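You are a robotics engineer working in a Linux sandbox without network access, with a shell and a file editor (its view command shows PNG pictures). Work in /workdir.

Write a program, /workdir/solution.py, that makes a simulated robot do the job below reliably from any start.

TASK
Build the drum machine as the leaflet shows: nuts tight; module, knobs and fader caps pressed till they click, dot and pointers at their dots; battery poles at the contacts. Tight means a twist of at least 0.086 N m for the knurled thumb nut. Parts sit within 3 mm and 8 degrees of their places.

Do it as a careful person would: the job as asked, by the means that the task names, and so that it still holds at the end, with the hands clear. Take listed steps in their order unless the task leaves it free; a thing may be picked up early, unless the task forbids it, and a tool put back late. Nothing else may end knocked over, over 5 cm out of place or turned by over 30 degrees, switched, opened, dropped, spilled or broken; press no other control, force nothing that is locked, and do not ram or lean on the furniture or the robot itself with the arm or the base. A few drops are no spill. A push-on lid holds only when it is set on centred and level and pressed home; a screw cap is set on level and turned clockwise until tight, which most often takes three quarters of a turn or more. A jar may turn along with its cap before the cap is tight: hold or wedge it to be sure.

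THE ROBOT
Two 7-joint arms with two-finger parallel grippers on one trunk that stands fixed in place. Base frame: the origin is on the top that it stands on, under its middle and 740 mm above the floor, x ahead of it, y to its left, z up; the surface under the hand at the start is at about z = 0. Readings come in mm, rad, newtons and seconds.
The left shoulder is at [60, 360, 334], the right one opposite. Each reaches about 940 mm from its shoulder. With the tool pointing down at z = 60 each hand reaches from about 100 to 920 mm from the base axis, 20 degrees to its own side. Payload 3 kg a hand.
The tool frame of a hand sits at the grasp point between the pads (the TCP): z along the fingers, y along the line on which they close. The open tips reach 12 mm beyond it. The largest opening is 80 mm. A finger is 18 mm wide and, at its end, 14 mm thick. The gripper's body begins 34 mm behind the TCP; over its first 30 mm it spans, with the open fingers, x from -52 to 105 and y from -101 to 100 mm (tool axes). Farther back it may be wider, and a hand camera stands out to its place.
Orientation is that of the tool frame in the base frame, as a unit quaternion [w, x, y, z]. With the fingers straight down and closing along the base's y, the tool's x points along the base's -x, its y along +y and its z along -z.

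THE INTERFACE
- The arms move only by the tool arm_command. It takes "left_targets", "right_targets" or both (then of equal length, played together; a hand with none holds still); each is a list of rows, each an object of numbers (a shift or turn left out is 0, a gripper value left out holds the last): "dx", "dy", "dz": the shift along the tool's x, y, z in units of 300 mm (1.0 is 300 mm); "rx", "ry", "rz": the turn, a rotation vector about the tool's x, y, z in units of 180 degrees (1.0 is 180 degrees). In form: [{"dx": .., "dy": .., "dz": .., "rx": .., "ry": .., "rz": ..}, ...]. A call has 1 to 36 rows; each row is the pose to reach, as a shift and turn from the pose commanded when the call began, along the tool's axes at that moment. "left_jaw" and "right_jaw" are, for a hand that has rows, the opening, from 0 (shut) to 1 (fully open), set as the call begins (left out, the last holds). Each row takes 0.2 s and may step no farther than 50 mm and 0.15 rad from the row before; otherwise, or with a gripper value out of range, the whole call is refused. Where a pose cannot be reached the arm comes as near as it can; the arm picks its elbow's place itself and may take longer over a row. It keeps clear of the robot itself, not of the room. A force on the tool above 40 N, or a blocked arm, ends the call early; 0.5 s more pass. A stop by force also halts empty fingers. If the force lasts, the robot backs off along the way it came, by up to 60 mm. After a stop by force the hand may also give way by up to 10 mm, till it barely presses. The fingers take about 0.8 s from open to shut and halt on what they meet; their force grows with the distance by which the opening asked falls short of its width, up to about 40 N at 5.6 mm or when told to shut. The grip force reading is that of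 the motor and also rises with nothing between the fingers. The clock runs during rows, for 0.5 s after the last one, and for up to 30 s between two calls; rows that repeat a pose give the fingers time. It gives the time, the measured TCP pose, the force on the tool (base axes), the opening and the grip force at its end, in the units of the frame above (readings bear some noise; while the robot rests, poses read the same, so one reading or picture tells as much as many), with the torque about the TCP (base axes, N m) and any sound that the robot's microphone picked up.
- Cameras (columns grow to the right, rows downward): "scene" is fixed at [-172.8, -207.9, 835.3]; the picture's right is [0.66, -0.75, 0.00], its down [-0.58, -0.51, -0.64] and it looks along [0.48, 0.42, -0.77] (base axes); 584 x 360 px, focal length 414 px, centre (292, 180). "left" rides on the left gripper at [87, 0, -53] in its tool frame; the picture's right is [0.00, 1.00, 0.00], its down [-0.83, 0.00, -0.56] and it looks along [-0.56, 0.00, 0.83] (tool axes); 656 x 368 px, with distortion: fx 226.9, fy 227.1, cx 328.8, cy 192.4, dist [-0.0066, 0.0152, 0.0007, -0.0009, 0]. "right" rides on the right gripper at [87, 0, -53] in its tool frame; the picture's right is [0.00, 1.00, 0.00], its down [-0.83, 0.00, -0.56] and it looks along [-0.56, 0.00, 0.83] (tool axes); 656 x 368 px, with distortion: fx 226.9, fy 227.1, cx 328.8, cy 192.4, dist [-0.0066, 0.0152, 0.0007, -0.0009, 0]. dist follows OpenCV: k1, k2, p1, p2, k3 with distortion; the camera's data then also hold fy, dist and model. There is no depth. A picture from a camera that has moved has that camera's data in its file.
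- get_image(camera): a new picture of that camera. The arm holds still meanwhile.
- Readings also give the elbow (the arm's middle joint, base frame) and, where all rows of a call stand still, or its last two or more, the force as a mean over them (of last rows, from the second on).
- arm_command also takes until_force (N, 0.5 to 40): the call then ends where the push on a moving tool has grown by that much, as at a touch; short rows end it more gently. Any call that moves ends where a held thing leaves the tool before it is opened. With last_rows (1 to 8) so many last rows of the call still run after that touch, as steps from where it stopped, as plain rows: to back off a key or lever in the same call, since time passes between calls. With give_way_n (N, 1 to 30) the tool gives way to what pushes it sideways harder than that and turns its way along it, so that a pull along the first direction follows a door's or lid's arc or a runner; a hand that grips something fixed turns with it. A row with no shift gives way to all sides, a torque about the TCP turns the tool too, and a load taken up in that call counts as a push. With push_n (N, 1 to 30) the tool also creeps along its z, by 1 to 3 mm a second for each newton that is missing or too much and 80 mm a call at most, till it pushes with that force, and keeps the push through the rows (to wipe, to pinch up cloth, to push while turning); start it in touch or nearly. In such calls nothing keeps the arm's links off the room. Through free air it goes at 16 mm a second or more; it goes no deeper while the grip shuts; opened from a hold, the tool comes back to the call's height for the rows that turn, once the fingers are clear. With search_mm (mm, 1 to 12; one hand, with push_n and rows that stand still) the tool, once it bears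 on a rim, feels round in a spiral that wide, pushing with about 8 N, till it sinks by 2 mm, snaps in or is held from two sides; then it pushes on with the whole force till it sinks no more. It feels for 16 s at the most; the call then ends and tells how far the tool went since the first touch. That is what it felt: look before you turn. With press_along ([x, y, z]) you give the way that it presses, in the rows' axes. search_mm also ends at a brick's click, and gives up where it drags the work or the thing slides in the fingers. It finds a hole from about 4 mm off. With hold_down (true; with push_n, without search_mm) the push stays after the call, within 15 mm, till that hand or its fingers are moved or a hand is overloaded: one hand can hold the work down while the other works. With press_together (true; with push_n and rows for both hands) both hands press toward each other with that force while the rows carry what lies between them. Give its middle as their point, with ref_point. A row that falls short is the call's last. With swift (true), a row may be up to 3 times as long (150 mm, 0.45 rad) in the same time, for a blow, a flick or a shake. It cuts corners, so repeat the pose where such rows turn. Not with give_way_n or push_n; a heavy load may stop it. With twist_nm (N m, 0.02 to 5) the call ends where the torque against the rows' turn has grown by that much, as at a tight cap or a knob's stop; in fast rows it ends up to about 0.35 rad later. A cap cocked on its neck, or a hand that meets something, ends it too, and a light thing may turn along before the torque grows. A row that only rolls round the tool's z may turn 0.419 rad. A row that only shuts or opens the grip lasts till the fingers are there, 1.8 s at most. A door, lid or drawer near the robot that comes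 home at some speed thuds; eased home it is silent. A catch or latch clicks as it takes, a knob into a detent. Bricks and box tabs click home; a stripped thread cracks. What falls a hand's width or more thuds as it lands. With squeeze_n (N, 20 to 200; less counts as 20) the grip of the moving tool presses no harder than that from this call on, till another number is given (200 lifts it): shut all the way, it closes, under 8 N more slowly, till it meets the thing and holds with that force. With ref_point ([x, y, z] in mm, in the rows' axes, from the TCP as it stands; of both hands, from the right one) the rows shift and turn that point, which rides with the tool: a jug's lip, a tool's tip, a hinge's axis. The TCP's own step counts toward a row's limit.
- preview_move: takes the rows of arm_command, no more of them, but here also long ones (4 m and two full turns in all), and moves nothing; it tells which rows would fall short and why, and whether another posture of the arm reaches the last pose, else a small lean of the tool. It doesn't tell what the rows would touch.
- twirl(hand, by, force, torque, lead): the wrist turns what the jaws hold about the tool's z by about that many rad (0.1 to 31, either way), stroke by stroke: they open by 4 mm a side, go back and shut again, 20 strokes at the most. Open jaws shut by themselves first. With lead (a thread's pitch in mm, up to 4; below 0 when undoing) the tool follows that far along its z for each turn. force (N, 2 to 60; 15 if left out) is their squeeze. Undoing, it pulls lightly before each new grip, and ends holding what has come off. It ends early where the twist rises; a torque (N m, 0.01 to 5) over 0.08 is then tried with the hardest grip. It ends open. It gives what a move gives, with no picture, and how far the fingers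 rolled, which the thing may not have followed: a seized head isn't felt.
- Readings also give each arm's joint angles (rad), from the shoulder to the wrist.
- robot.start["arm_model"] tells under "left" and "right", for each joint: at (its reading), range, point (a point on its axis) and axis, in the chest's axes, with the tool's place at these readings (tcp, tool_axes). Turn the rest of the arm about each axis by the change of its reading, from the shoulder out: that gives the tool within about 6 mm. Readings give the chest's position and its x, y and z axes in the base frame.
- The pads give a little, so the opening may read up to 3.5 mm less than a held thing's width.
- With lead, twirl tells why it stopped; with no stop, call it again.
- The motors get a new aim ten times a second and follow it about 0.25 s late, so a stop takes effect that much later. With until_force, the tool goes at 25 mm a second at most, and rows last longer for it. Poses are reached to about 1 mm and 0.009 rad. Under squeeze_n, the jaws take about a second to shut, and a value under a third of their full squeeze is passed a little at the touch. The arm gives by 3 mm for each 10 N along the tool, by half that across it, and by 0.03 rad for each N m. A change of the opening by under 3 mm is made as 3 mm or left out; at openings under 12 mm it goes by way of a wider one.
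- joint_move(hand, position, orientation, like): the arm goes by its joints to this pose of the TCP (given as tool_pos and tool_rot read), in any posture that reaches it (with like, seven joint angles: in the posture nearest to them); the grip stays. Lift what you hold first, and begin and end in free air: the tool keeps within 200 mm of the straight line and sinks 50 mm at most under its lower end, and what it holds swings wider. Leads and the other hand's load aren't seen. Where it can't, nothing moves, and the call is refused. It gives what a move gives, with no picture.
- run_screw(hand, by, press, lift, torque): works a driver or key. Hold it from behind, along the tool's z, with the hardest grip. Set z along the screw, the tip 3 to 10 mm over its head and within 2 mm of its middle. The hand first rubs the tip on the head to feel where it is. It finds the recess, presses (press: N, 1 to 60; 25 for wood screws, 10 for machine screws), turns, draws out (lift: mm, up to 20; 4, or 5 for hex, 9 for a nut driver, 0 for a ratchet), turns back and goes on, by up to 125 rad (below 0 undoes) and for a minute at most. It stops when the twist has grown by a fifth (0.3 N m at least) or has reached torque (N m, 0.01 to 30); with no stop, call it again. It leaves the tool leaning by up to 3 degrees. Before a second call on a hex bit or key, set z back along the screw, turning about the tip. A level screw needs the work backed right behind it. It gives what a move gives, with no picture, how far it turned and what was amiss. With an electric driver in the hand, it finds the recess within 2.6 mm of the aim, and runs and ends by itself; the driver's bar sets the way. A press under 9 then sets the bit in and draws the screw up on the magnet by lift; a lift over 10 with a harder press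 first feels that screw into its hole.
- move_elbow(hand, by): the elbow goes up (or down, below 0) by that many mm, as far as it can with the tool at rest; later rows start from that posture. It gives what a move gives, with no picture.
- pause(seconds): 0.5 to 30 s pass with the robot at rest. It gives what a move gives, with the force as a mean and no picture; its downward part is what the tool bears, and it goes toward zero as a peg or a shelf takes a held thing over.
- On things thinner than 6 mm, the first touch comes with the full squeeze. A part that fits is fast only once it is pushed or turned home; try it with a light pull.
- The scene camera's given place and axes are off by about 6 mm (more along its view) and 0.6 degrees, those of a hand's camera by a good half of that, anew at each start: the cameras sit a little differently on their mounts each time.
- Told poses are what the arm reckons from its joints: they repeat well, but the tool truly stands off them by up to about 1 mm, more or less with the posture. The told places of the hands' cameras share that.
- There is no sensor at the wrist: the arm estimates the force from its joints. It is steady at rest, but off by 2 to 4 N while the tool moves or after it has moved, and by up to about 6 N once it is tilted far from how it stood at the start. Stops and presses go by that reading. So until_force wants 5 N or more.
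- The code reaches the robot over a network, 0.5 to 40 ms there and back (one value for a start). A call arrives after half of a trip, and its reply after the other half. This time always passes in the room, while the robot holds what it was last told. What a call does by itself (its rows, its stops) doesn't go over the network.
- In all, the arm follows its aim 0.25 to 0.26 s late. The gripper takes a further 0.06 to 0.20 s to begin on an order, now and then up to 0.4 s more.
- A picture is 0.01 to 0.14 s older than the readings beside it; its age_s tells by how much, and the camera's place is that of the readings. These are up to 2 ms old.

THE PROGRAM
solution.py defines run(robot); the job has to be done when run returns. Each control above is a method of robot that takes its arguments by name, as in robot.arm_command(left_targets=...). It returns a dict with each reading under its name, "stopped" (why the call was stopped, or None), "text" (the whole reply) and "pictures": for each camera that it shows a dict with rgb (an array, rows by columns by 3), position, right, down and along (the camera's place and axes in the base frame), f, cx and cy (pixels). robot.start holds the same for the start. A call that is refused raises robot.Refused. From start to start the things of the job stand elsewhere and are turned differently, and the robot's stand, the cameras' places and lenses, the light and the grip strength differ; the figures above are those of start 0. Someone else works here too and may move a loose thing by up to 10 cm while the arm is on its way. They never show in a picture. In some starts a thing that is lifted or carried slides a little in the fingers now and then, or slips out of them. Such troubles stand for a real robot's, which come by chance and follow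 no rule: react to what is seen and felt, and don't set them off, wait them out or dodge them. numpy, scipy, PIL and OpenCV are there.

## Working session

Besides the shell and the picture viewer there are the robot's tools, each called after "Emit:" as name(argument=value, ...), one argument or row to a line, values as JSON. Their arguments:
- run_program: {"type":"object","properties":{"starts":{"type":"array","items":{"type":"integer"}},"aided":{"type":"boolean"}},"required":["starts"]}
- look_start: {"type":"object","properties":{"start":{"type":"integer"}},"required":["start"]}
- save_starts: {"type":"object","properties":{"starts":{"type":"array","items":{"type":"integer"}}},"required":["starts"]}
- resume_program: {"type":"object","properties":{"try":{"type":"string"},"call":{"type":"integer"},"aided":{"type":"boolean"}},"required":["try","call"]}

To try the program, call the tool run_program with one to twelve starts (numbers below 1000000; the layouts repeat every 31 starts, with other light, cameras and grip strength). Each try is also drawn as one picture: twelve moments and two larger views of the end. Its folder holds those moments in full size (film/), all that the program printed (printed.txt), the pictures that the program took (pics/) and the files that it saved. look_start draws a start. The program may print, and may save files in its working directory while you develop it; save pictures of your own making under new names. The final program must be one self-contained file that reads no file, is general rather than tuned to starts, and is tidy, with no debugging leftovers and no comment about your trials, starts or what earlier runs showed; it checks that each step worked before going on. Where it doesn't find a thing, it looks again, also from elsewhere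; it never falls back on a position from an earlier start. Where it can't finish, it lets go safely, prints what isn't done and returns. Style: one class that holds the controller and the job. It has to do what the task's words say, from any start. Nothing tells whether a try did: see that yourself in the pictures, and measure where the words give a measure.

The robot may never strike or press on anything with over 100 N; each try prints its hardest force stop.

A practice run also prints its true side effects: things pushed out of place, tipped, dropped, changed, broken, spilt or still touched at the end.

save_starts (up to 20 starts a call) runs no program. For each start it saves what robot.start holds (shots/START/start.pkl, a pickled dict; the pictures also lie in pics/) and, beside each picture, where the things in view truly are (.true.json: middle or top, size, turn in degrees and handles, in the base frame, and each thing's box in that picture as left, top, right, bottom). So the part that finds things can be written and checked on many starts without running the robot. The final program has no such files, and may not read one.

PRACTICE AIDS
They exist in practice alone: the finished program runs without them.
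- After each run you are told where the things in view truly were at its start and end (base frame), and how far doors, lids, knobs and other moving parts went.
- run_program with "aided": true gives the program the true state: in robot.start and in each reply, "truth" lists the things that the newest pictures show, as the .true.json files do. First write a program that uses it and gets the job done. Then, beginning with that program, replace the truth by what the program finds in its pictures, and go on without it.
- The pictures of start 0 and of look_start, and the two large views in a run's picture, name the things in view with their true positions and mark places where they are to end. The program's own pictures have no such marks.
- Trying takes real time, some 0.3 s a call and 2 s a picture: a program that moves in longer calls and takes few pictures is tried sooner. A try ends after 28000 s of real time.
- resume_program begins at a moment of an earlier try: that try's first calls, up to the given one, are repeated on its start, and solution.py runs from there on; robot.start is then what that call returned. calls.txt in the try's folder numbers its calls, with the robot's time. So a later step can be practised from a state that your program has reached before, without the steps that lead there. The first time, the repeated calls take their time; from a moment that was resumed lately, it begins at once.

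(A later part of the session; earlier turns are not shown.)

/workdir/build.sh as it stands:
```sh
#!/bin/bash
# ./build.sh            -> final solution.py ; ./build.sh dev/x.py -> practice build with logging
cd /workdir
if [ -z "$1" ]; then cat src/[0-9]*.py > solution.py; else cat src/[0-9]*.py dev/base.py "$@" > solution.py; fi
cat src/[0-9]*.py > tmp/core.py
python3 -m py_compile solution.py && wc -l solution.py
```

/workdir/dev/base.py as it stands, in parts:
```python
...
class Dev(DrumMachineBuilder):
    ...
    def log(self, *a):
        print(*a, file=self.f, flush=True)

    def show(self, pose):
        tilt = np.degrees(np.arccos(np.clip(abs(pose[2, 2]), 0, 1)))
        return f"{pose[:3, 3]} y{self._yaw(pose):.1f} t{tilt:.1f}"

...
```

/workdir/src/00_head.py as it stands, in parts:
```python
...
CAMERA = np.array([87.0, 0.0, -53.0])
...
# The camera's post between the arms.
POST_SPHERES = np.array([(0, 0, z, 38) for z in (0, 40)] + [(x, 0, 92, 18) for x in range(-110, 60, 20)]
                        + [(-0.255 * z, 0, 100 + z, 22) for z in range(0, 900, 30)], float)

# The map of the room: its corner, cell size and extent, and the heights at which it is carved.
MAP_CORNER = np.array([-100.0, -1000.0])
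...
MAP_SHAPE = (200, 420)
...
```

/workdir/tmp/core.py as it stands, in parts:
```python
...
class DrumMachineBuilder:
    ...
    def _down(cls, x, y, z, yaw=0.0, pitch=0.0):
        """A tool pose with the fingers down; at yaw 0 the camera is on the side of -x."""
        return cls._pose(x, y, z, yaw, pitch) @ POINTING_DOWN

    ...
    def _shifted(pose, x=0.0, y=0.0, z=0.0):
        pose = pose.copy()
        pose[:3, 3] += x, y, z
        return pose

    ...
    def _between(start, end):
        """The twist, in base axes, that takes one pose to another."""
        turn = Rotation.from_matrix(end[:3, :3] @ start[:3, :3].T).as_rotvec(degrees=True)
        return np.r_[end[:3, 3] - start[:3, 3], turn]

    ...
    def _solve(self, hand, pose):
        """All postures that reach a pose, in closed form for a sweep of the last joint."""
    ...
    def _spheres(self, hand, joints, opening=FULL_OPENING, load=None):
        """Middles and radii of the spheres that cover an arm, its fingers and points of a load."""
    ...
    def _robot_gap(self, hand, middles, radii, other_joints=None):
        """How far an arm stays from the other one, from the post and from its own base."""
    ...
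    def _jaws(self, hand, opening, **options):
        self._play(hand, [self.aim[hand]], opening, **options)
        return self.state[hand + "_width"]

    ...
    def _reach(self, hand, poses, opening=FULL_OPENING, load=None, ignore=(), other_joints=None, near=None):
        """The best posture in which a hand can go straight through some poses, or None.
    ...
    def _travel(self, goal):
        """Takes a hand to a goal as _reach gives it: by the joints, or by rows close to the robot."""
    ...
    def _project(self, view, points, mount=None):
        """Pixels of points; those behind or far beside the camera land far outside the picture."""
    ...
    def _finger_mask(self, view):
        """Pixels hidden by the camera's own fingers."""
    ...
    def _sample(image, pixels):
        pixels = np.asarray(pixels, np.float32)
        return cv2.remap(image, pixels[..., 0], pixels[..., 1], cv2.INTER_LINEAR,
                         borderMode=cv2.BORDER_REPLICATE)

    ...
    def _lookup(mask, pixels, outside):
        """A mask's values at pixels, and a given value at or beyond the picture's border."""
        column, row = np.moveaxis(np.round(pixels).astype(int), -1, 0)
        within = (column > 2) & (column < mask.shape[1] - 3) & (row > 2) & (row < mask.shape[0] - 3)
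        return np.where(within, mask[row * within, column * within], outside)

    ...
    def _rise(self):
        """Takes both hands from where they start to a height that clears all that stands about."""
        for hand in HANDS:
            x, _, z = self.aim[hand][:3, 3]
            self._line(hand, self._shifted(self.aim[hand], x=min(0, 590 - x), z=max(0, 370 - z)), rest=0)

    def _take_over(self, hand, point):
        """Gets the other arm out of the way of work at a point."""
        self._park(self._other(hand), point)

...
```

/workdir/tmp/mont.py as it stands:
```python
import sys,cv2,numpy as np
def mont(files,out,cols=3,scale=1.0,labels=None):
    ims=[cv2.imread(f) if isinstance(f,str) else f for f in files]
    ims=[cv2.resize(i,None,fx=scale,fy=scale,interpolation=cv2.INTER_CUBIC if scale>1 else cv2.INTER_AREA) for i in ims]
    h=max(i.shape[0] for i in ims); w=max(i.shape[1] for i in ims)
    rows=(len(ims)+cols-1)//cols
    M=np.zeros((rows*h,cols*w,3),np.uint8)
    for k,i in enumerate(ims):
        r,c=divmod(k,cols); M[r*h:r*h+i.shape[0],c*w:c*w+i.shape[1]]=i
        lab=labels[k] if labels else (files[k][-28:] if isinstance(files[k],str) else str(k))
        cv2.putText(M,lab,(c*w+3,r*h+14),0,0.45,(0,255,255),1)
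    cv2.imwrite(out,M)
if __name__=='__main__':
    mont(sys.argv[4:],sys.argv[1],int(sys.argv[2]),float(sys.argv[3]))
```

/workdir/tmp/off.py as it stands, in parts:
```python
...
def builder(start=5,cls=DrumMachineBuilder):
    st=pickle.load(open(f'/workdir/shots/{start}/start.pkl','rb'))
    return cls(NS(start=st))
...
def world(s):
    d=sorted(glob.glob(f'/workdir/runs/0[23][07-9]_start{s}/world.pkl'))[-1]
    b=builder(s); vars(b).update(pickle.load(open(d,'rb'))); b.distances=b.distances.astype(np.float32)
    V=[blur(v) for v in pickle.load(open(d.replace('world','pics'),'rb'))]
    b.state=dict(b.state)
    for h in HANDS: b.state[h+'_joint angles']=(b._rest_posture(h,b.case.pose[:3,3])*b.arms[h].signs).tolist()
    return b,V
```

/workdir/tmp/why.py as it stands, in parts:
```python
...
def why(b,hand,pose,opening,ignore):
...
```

View /workdir/tmp/a.png

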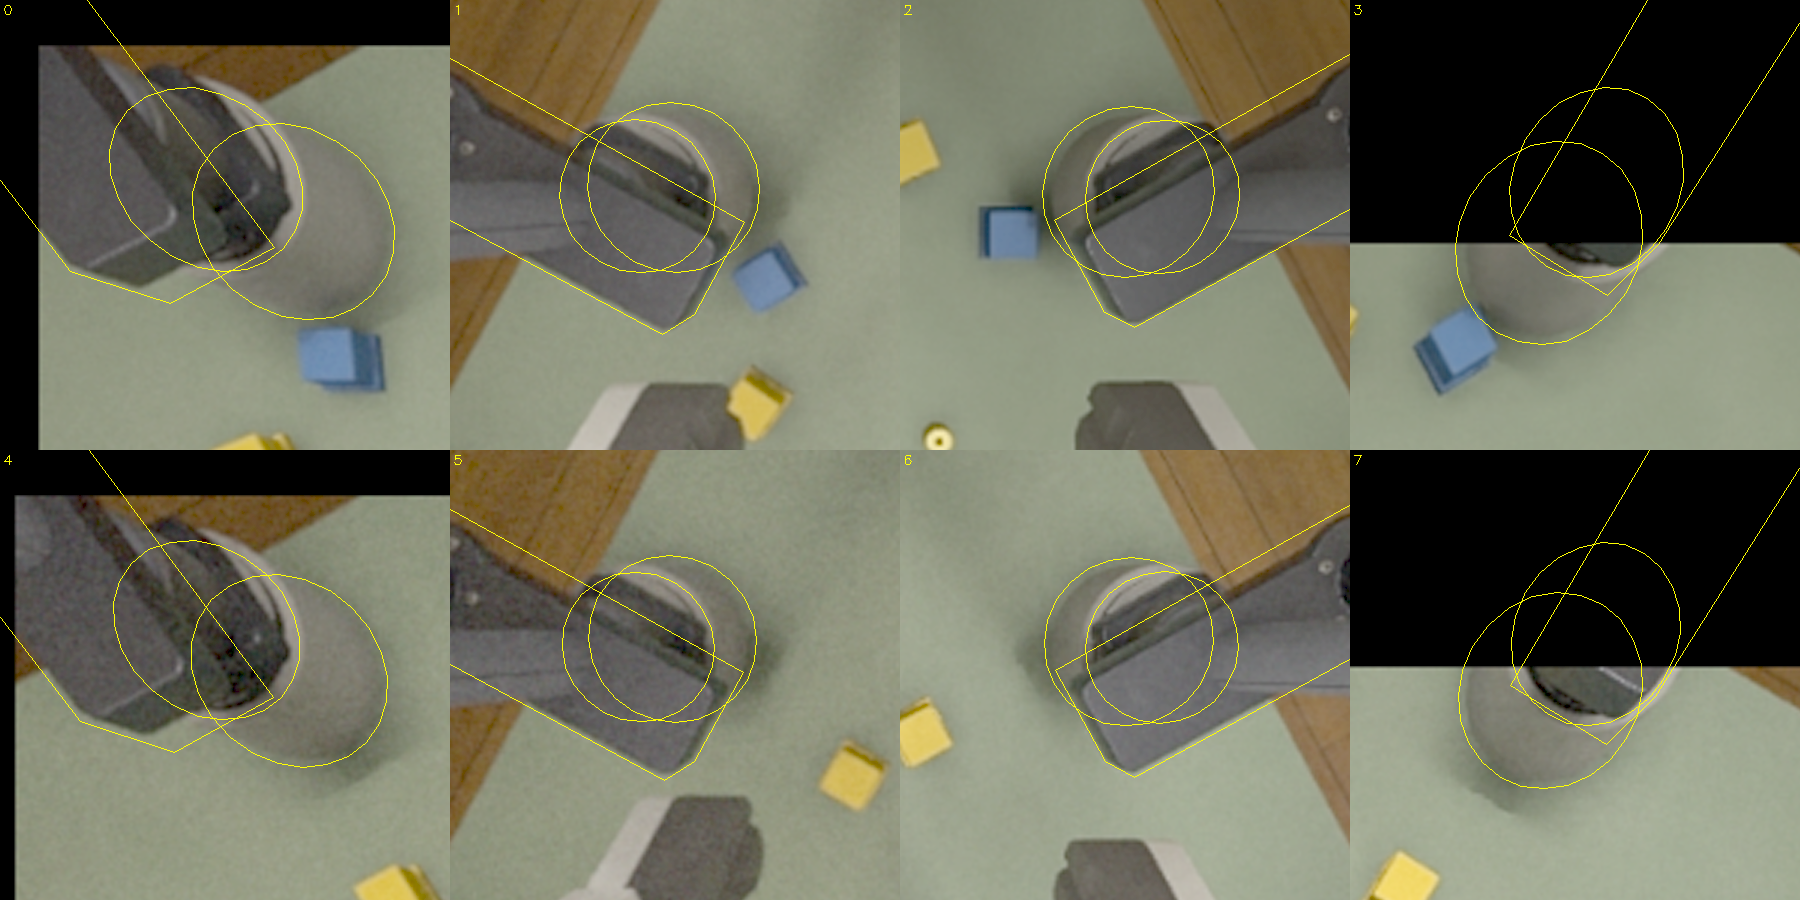

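```bash
cd /workdir && python3 - <<'EOF'
p='src/00_head.py'; s=open(p).read()
a=s.index("POST_SPHERES = "); b=s.index("# The map of the room")
s=s[:a]+'''POST_SPHERES = np.array([(0, 0, 0, 53), (0, 0, 40, 46)]
                        + [(x, y, 91, 16) for x in range(-123, 58, 18) for y in (-14, 14)]
                        + [(-0.255 * z, 0, 100 + z, 22) for z in range(0, 900, 30)], float)

'''+s[b:]
open(p,'w').write(s)
EOF
cat > dev/e17.py <<'EOF'


class E(X):
    def probe(self, h, start, step, n=26):
        qs = self._solve(h, start)
        g = self._reach(h, [self._shifted(start, z=60)], 42)
        if not g: self.log('no reach', self.show(start)); return
        try: self._travel(g)
        except self.Trouble as e: self.log('no way', e); return
        poses = [self._shifted(start, *(np.array(step) * k)) for k in range(n)]
        a = self.aim[h]; rows = []
        for p in poses:
            tw = self._between(a, p).reshape(2, 3) @ a[:3, :3] / [[300.], [180.]]
            rows.append(dict(zip(("dx", "dy", "dz", "rx", "ry", "rz"), tw.ravel().tolist())))
        r = self.robot.preview_move(**{h + '_targets': rows})
        gaps = []; q = g.joints
        for p in poses:
            o = self._solve(h, p)
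            if not len(o): gaps.append(None); continue
            q = o[np.abs(o - q).sum(1).argmin()]
            gaps.append(round(self._robot_gap(h, *self._spheres(h, q[None], 42))[0]))
        self.log('PROBE', h, self.show(start), step, '\n   gaps', dict(enumerate(gaps, 1)), '\n   ', r['text'][-330:])

    def main(self):
        self._rise(); self.solid[:] = False; self.distances[:] = 999
        self._take_over('left', np.array([150., -250.]))
        self._jaws('left', 42)
        h = 'left'
        self.probe(h, self._down(200, 0, 25, 180), (-5, 0, 0))
        self.probe(h, self._down(250, 0, 25, 90), (-5, 0, 0))
        self.probe(h, self._down(190, -10, 27, 180, -25), (-5, 0, 0))
        self.probe(h, self._down(200, -10, 27, 0, 50), (-5, 0, 0))
        self.probe(h, self._down(230, -230, 25, 225), (-3, -3, 0))
        self.probe(h, self._down(260, -200, 25, 135), (-3, -3, 0))
        self.probe(h, self._down(230, -230, 27, 45, 50), (-3, -3, 0))


JOB = E
EOF
./build.sh dev/xlib.py dev/e17.py; cd tmp; python3 - <<'EOF'
from off import *
b=builder(12)
for a in [(200,0,25,180),(190,-10,27,180,-25),(200,-10,27,0,50)]:
    p=b._down(*a); print(a,p[:3,2],p[:3,:3]@CAMERA)
EOF
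```

```text
1360 solution.py
(200, 0, 25, 180) [ 0.  0. -1.] [87. -0. 53.]
(190, -10, 27, 180, -25) [-0.42  0.   -0.91] [101.25  -0.    11.27]
(200, -10, 27, 0, 50) [-0.77  0.   -0.64] [-15.32   0.   100.71]
```

Emit:
run_program(
  starts=[5],
  aided=true,
)

```text
start 5: the program ran to its end; ended at 31 s after 18 calls; force stops 0; side effects: none; picture: runs/029_start5/film.png
truly, at the start (base frame, mm): drum machine case middle [310.0, 31.0, 26.0], turned -90.0 degrees; square battery middle [477.0, 198.0, 9.0], turned 57.0 degrees; red drum pad middle [259.0, -200.0, 9.0], turned -8.0 degrees; blue drum pad middle [153.0, -231.0, 9.0], turned 45.0 degrees; yellow drum pad middle [148.0, -18.0, 9.0], turned 89.0 degrees; blue drum pad middle [235.0, -140.0, 9.0], turned 112.0 degrees; yellow drum pad middle [344.0, -243.0, 9.0], turned -2.0 degrees; red drum pad middle [527.0, -225.0, 9.0], turned 11.0 degrees; face plate middle [275.0, 324.0, 9.0], turned -35.0 degrees; sound module middle [539.0, 363.0, 8.0], turned -86.0 degrees; knurled thumb nut middle [315.0, -161.0, 6.0], turned 88.0 degrees; knurled thumb nut middle [536.0, -362.0, 6.0], turned 61.0 degrees; knurled thumb nut middle [281.0, -261.0, 6.0], turned 92.0 degrees; knurled thumb nut middle [375.0, -163.0, 6.0], turned 127.0 degrees; black pointer knob middle [481.0, 4.0, 9.0], turned 19.0 degrees; teal pointer knob middle [451.0, -274.0, 9.0], turned 102.0 degrees
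truly, at the end (base frame, mm): drum machine case middle [310.0, 31.0, 26.0], turned -90.0 degrees; square battery middle [477.0, 198.0, 9.0], turned 57.0 degrees; blue drum pad middle [153.0, -231.0, 9.0], turned 45.0 degrees; yellow drum pad middle [148.0, -18.0, 9.0], turned 89.0 degrees; blue drum pad middle [235.0, -140.0, 9.0], turned 112.0 degrees; red drum pad middle [527.0, -225.0, 9.0], turned 11.0 degrees; face plate middle [275.0, 324.0, 9.0], turned -35.0 degrees; sound module middle [539.0, 363.0, 8.0], turned -86.0 degrees; knurled thumb nut middle [536.0, -362.0, 6.0], turned 61.0 degrees; black pointer knob middle [481.0, 4.0, 9.0], turned 19.0 degrees; black pointer knob middle [461.0, -60.0, 9.0], turned -101.0 degrees; teal pointer knob middle [485.0, -330.0, 9.0], turned -20.0 degrees; fader cap middle [491.0, -148.0, 7.0], turned -97.0 degrees; cream block middle [235.0, -393.0, 15.0], turned -90.0 degrees; yellow block middle [310.0, -393.0, 25.0], turned -95.0 degrees; teal block middle [385.0, -393.0, 45.0], turned -87.0 degrees
```

```bash
cd /workdir && grep -A2 -E "PROBE|no way|no reach" runs/029_start5/log.txt | grep -v "^  #" | cut -c1-420
```

```text
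PROBE left [200.   0.  25.] y180.0 t0.0 (-5, 0, 0) 
   gaps {1: 74, 2: 69, 3: 64, 4: 59, 5: 54, 6: 49, 7: 44, 8: 39, 9: 34, 10: 29, 11: 25, 12: 20, 13: 15, 14: 10, 15: 5, 16: 1, 17: -4, 18: -8, 19: -13, 20: -17, 21: -20, 22: -23, 23: -24, 24: -23, 25: -21, 26: -25} 
    left hand would fall short: row 25, 26 (row 25: the arm would meet the robot's body; short by 6.0 mm and 0.0 rad; no clear posture reaches the last pose from here; it does with the tool turned by [0.0, 0.262, 0.0] rad about the base axes)
--
PROBE left [250.   0.  25.] y90.0 t0.0 (-5, 0, 0) 
   gaps {1: 74, 2: 69, 3: 64, 4: 59, 5: 54, 6: 49, 7: 44, 8: 39, 9: 34, 10: 29, 11: 24, 12: 19, 13: 15, 14: 10, 15: 5, 16: 0, 17: -5, 18: -9, 19: -14, 20: -18, 21: -23, 22: -27, 23: -30, 24: -33, 25: -34, 26: -33} 
    left hand would fall short: row 25, 26 (row 25: the arm would meet the robot's body; short by 4.0 mm and 0.0 rad; no clear posture reaches the last pose from here; it does with the tool turned by [-0.192, 0.192, 0.0] rad about the base axes)
--
PROBE left [190. -10.  27.] y180.0 t25.0 (-5, 0, 0) 
   gaps {1: 94, 2: 89, 3: 84, 4: 79, 5: 74, 6: 69, 7: 64, 8: 59, 9: 54, 10: 49, 11: 44, 12: 39, 13: 34, 14: 29, 15: 24, 16: 19, 17: 14, 18: 9, 19: 5, 20: 0, 21: -5, 22: -10, 23: -15, 24: -19, 25: -23, 26: -27} 
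    every row is in reach
--
PROBE left [200. -10.  27.] y-0.0 t50.0 (-5, 0, 0) 
   gaps {1: 106, 2: 101, 3: 97, 4: 92, 5: 87, 6: 83, 7: 78, 8: 74, 9: 69, 10: 65, 11: 61, 12: 56, 13: 52, 14: 48, 15: 44, 16: 40, 17: 36, 18: 33, 19: 29, 20: 26, 21: 23, 22: 20, 23: 18, 24: 16, 25: 11, 26: 7} 
    every row is in reach
--
PROBE left [ 230. -230.   25.] y-135.0 t0.0 (-3, -3, 0) 
   gaps {1: 94, 2: 90, 3: 86, 4: 82, 5: 78, 6: 73, 7: 69, 8: 65, 9: 61, 10: 57, 11: 53, 12: 48, 13: 44, 14: 40, 15: 36, 16: 32, 17: 28, 18: 24, 19: 20, 20: 15, 21: 11, 22: 7, 23: 3, 24: -1, 25: -5, 26: -9} 
    left hand would fall short: row 15, 16, 17, 18, 19, 20, 21, 22, 23, 24, 25, 26 (row 15: the arm would meet the robot's body; short by 4.0 mm and 0.0 rad; no clear posture reaches the last pose from here)
--
PROBE left [ 260. -200.   25.] y135.0 t0.0 (-3, -3, 0) 
   gaps {1: 87, 2: 83, 3: 78, 4: 74, 5: 70, 6: 66, 7: 62, 8: 57, 9: 53, 10: 49, 11: 45, 12: 41, 13: 37, 14: 33, 15: 28, 16: 24, 17: 20, 18: 16, 19: 12, 20: 8, 21: 4, 22: 0, 23: -4, 24: -8, 25: -12, 26: -16} 
    left hand would fall short: row 14, 15, 16, 17, 18, 19, 20, 21, 22, 23, 24, 25, 26 (row 14: the arm would meet the robot's body; short by 5.0 mm and 0.0 rad; no clear posture reaches the last pose from here)
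--
PROBE left [ 230. -230.   27.] y45.0 t50.0 (-3, -3, 0) 
   gaps {1: 123, 2: 119, 3: 115, 4: 111, 5: 107, 6: 103, 7: 98, 8: 94, 9: 90, 10: 86, 11: 82, 12: 78, 13: 74, 14: 69, 15: 65, 16: 61, 17: 57, 18: 53, 19: 49, 20: 45, 21: 41, 22: 37, 23: 33, 24: 29, 25: 24, 26: 20} 
    left hand would fall short: row 22, 23, 24, 25, 26 (row 22: the arm would meet the robot's body; short by 4.0 mm and 0.0 rad; no clear posture reaches the last pose from here)
```

```bash
cd /workdir
cd tmp && cat > t27.py <<'EOF'
from off import *
import time
for s in range(16):
    b,V=world(s); V=V[:-4]
    g=b.solid[0]; X=np.arange(MAP_SHAPE[0])*5+MAP_CORNER[0]; Y=np.arange(MAP_SHAPE[1])*5+MAP_CORNER[1]
    k=np.searchsorted(X,700); run=np.logical_and.accumulate(g[:k][::-1]).sum(0); front=X[k]-run*5
    front=ndimage.median_filter(front,9)
    out=[]
    for x in np.unique(front[(front>350)&(front<680)]):
        lab,n=ndimage.label(np.abs(front-x)<=5)
        for i in range(1,n+1):
            ys=Y[lab==i]
            if len(ys)>=36 and np.median(front[lab==i])==x:
                t=time.time()
                U,W=np.meshgrid(np.arange(ys[0]+15,ys[-1]-15,3.),np.arange(5,150,3.)); best=[]
                for lean in range(15,41,2):
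                  for dx in (-3,0,3,6):
                    P=np.stack([x+dx+W*np.tan(np.radians(lean)),U,W],-1); ims=[];ms=[]
                    for v in V:
                        if v.centre[0]>x+60: continue
                        u=b._project(v,P)
                        if not hasattr(v,'fm'): v.fm=b._finger_mask(v); v.g=np.log(v.rgb.mean(2)+6)
                        m=~b._lookup(v.fm,u,True)
                        if m.mean()<.3: continue
                        im=b._sample(v.g,u); im=cv2.GaussianBlur(im,(0,0),1)-cv2.GaussianBlur(im,(0,0),4); ims.append(im*m); ms.append(m)
                    num=den=0
                    for a in range(len(ims)):
                        for c in range(a):
                            m=ms[a]&ms[c]; num+=(ims[a]*ims[c]).sum(); den+=np.sqrt((ims[a][m]**2).sum()*(ims[c][m]**2).sum())
                    best.append((round(num/max(den,1e-9),2),lean,dx,len(ims)))
                out.append(f"x{x:.0f} y{ys[0]:.0f}..{ys[-1]:.0f} {[tuple(map(float,q)) for q in sorted(best)[-1:]]}")
    print(s,b.wall,' | '.join(out))
EOF
python3 t27.py
```

```text
0 750.0 x535 y-600..-185 [(0.9599999785423279, 29.0, -3.0, 4.0)] | x535 y75..495 [(0.8999999761581421, 27.0, -3.0, 5.0)]
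1 740.0 x530 y-805..-390 [(0.949999988079071, 31.0, -3.0, 2.0)] | x535 y-125..290 [(0.9200000166893005, 27.0, -3.0, 5.0)]
2 745.0 x535 y-605..-180 [(0.9399999976158142, 29.0, -3.0, 4.0)] | x535 y75..495 [(0.9200000166893005, 29.0, -3.0, 5.0)]
3 745.0 x520 y-105..215 [(0.8999999761581421, 29.0, -3.0, 4.0)] | x535 y-805..-385 [(0.9599999785423279, 29.0, -3.0, 3.0)]
4 745.0 x535 y-805..-385 [(0.9599999785423279, 29.0, -3.0, 2.0)] | x535 y-55..360 [(0.8199999928474426, 27.0, -3.0, 5.0)]
5 745.0 x535 y-870..-435 [(0.949999988079071, 27.0, -3.0, 2.0)] | x535 y-170..245 [(0.9399999976158142, 29.0, -3.0, 4.0)]
6 745.0 x530 y-810..-385 [(0.949999988079071, 31.0, -3.0, 2.0)] | x535 y-120..295 [(0.9100000262260437, 29.0, -3.0, 4.0)]
7 745.0 x535 y-705..-285 [(0.9399999976158142, 27.0, -3.0, 4.0)] | x535 y-20..395 [(0.8700000047683716, 29.0, -3.0, 5.0)]
8 745.0 x535 y-1000..-585 [(0.0, 39.0, 6.0, 1.0)] | x535 y-325..90 [(0.949999988079071, 29.0, -3.0, 4.0)]
9 745.0 x535 y-805..-380 [(0.9399999976158142, 27.0, -3.0, 2.0)] | x535 y-70..345 [(0.9300000071525574, 29.0, -3.0, 5.0)]
10 750.0 x530 y90..505 [(0.9399999976158142, 29.0, -3.0, 4.0)] | x535 y-605..-180 [(0.9800000190734863, 29.0, -3.0, 4.0)]
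11 745.0 x530 y-805..-385 [(0.949999988079071, 31.0, -3.0, 3.0)] | x535 y-120..295 [(0.9200000166893005, 27.0, -3.0, 4.0)]
12 750.0 x535 y-605..-180 [(0.9599999785423279, 29.0, -3.0, 4.0)] | x535 y80..495 [(0.949999988079071, 29.0, -3.0, 5.0)]
13 745.0 x530 y-80..340 [(0.9200000166893005, 29.0, -3.0, 5.0)] | x535 y-810..-385 [(0.9599999785423279, 29.0, -3.0, 3.0)]
14 750.0 x535 y-805..-380 [(0.9399999976158142, 27.0, -3.0, 3.0)] | x535 y-120..295 [(0.8500000238418579, 27.0, -3.0, 5.0)]
15 745.0 x530 y-805..-385 [(0.9599999785423279, 31.0, -3.0, 2.0)] | x535 y-130..285 [(0.8799999952316284, 27.0, -3.0, 4.0)]
```

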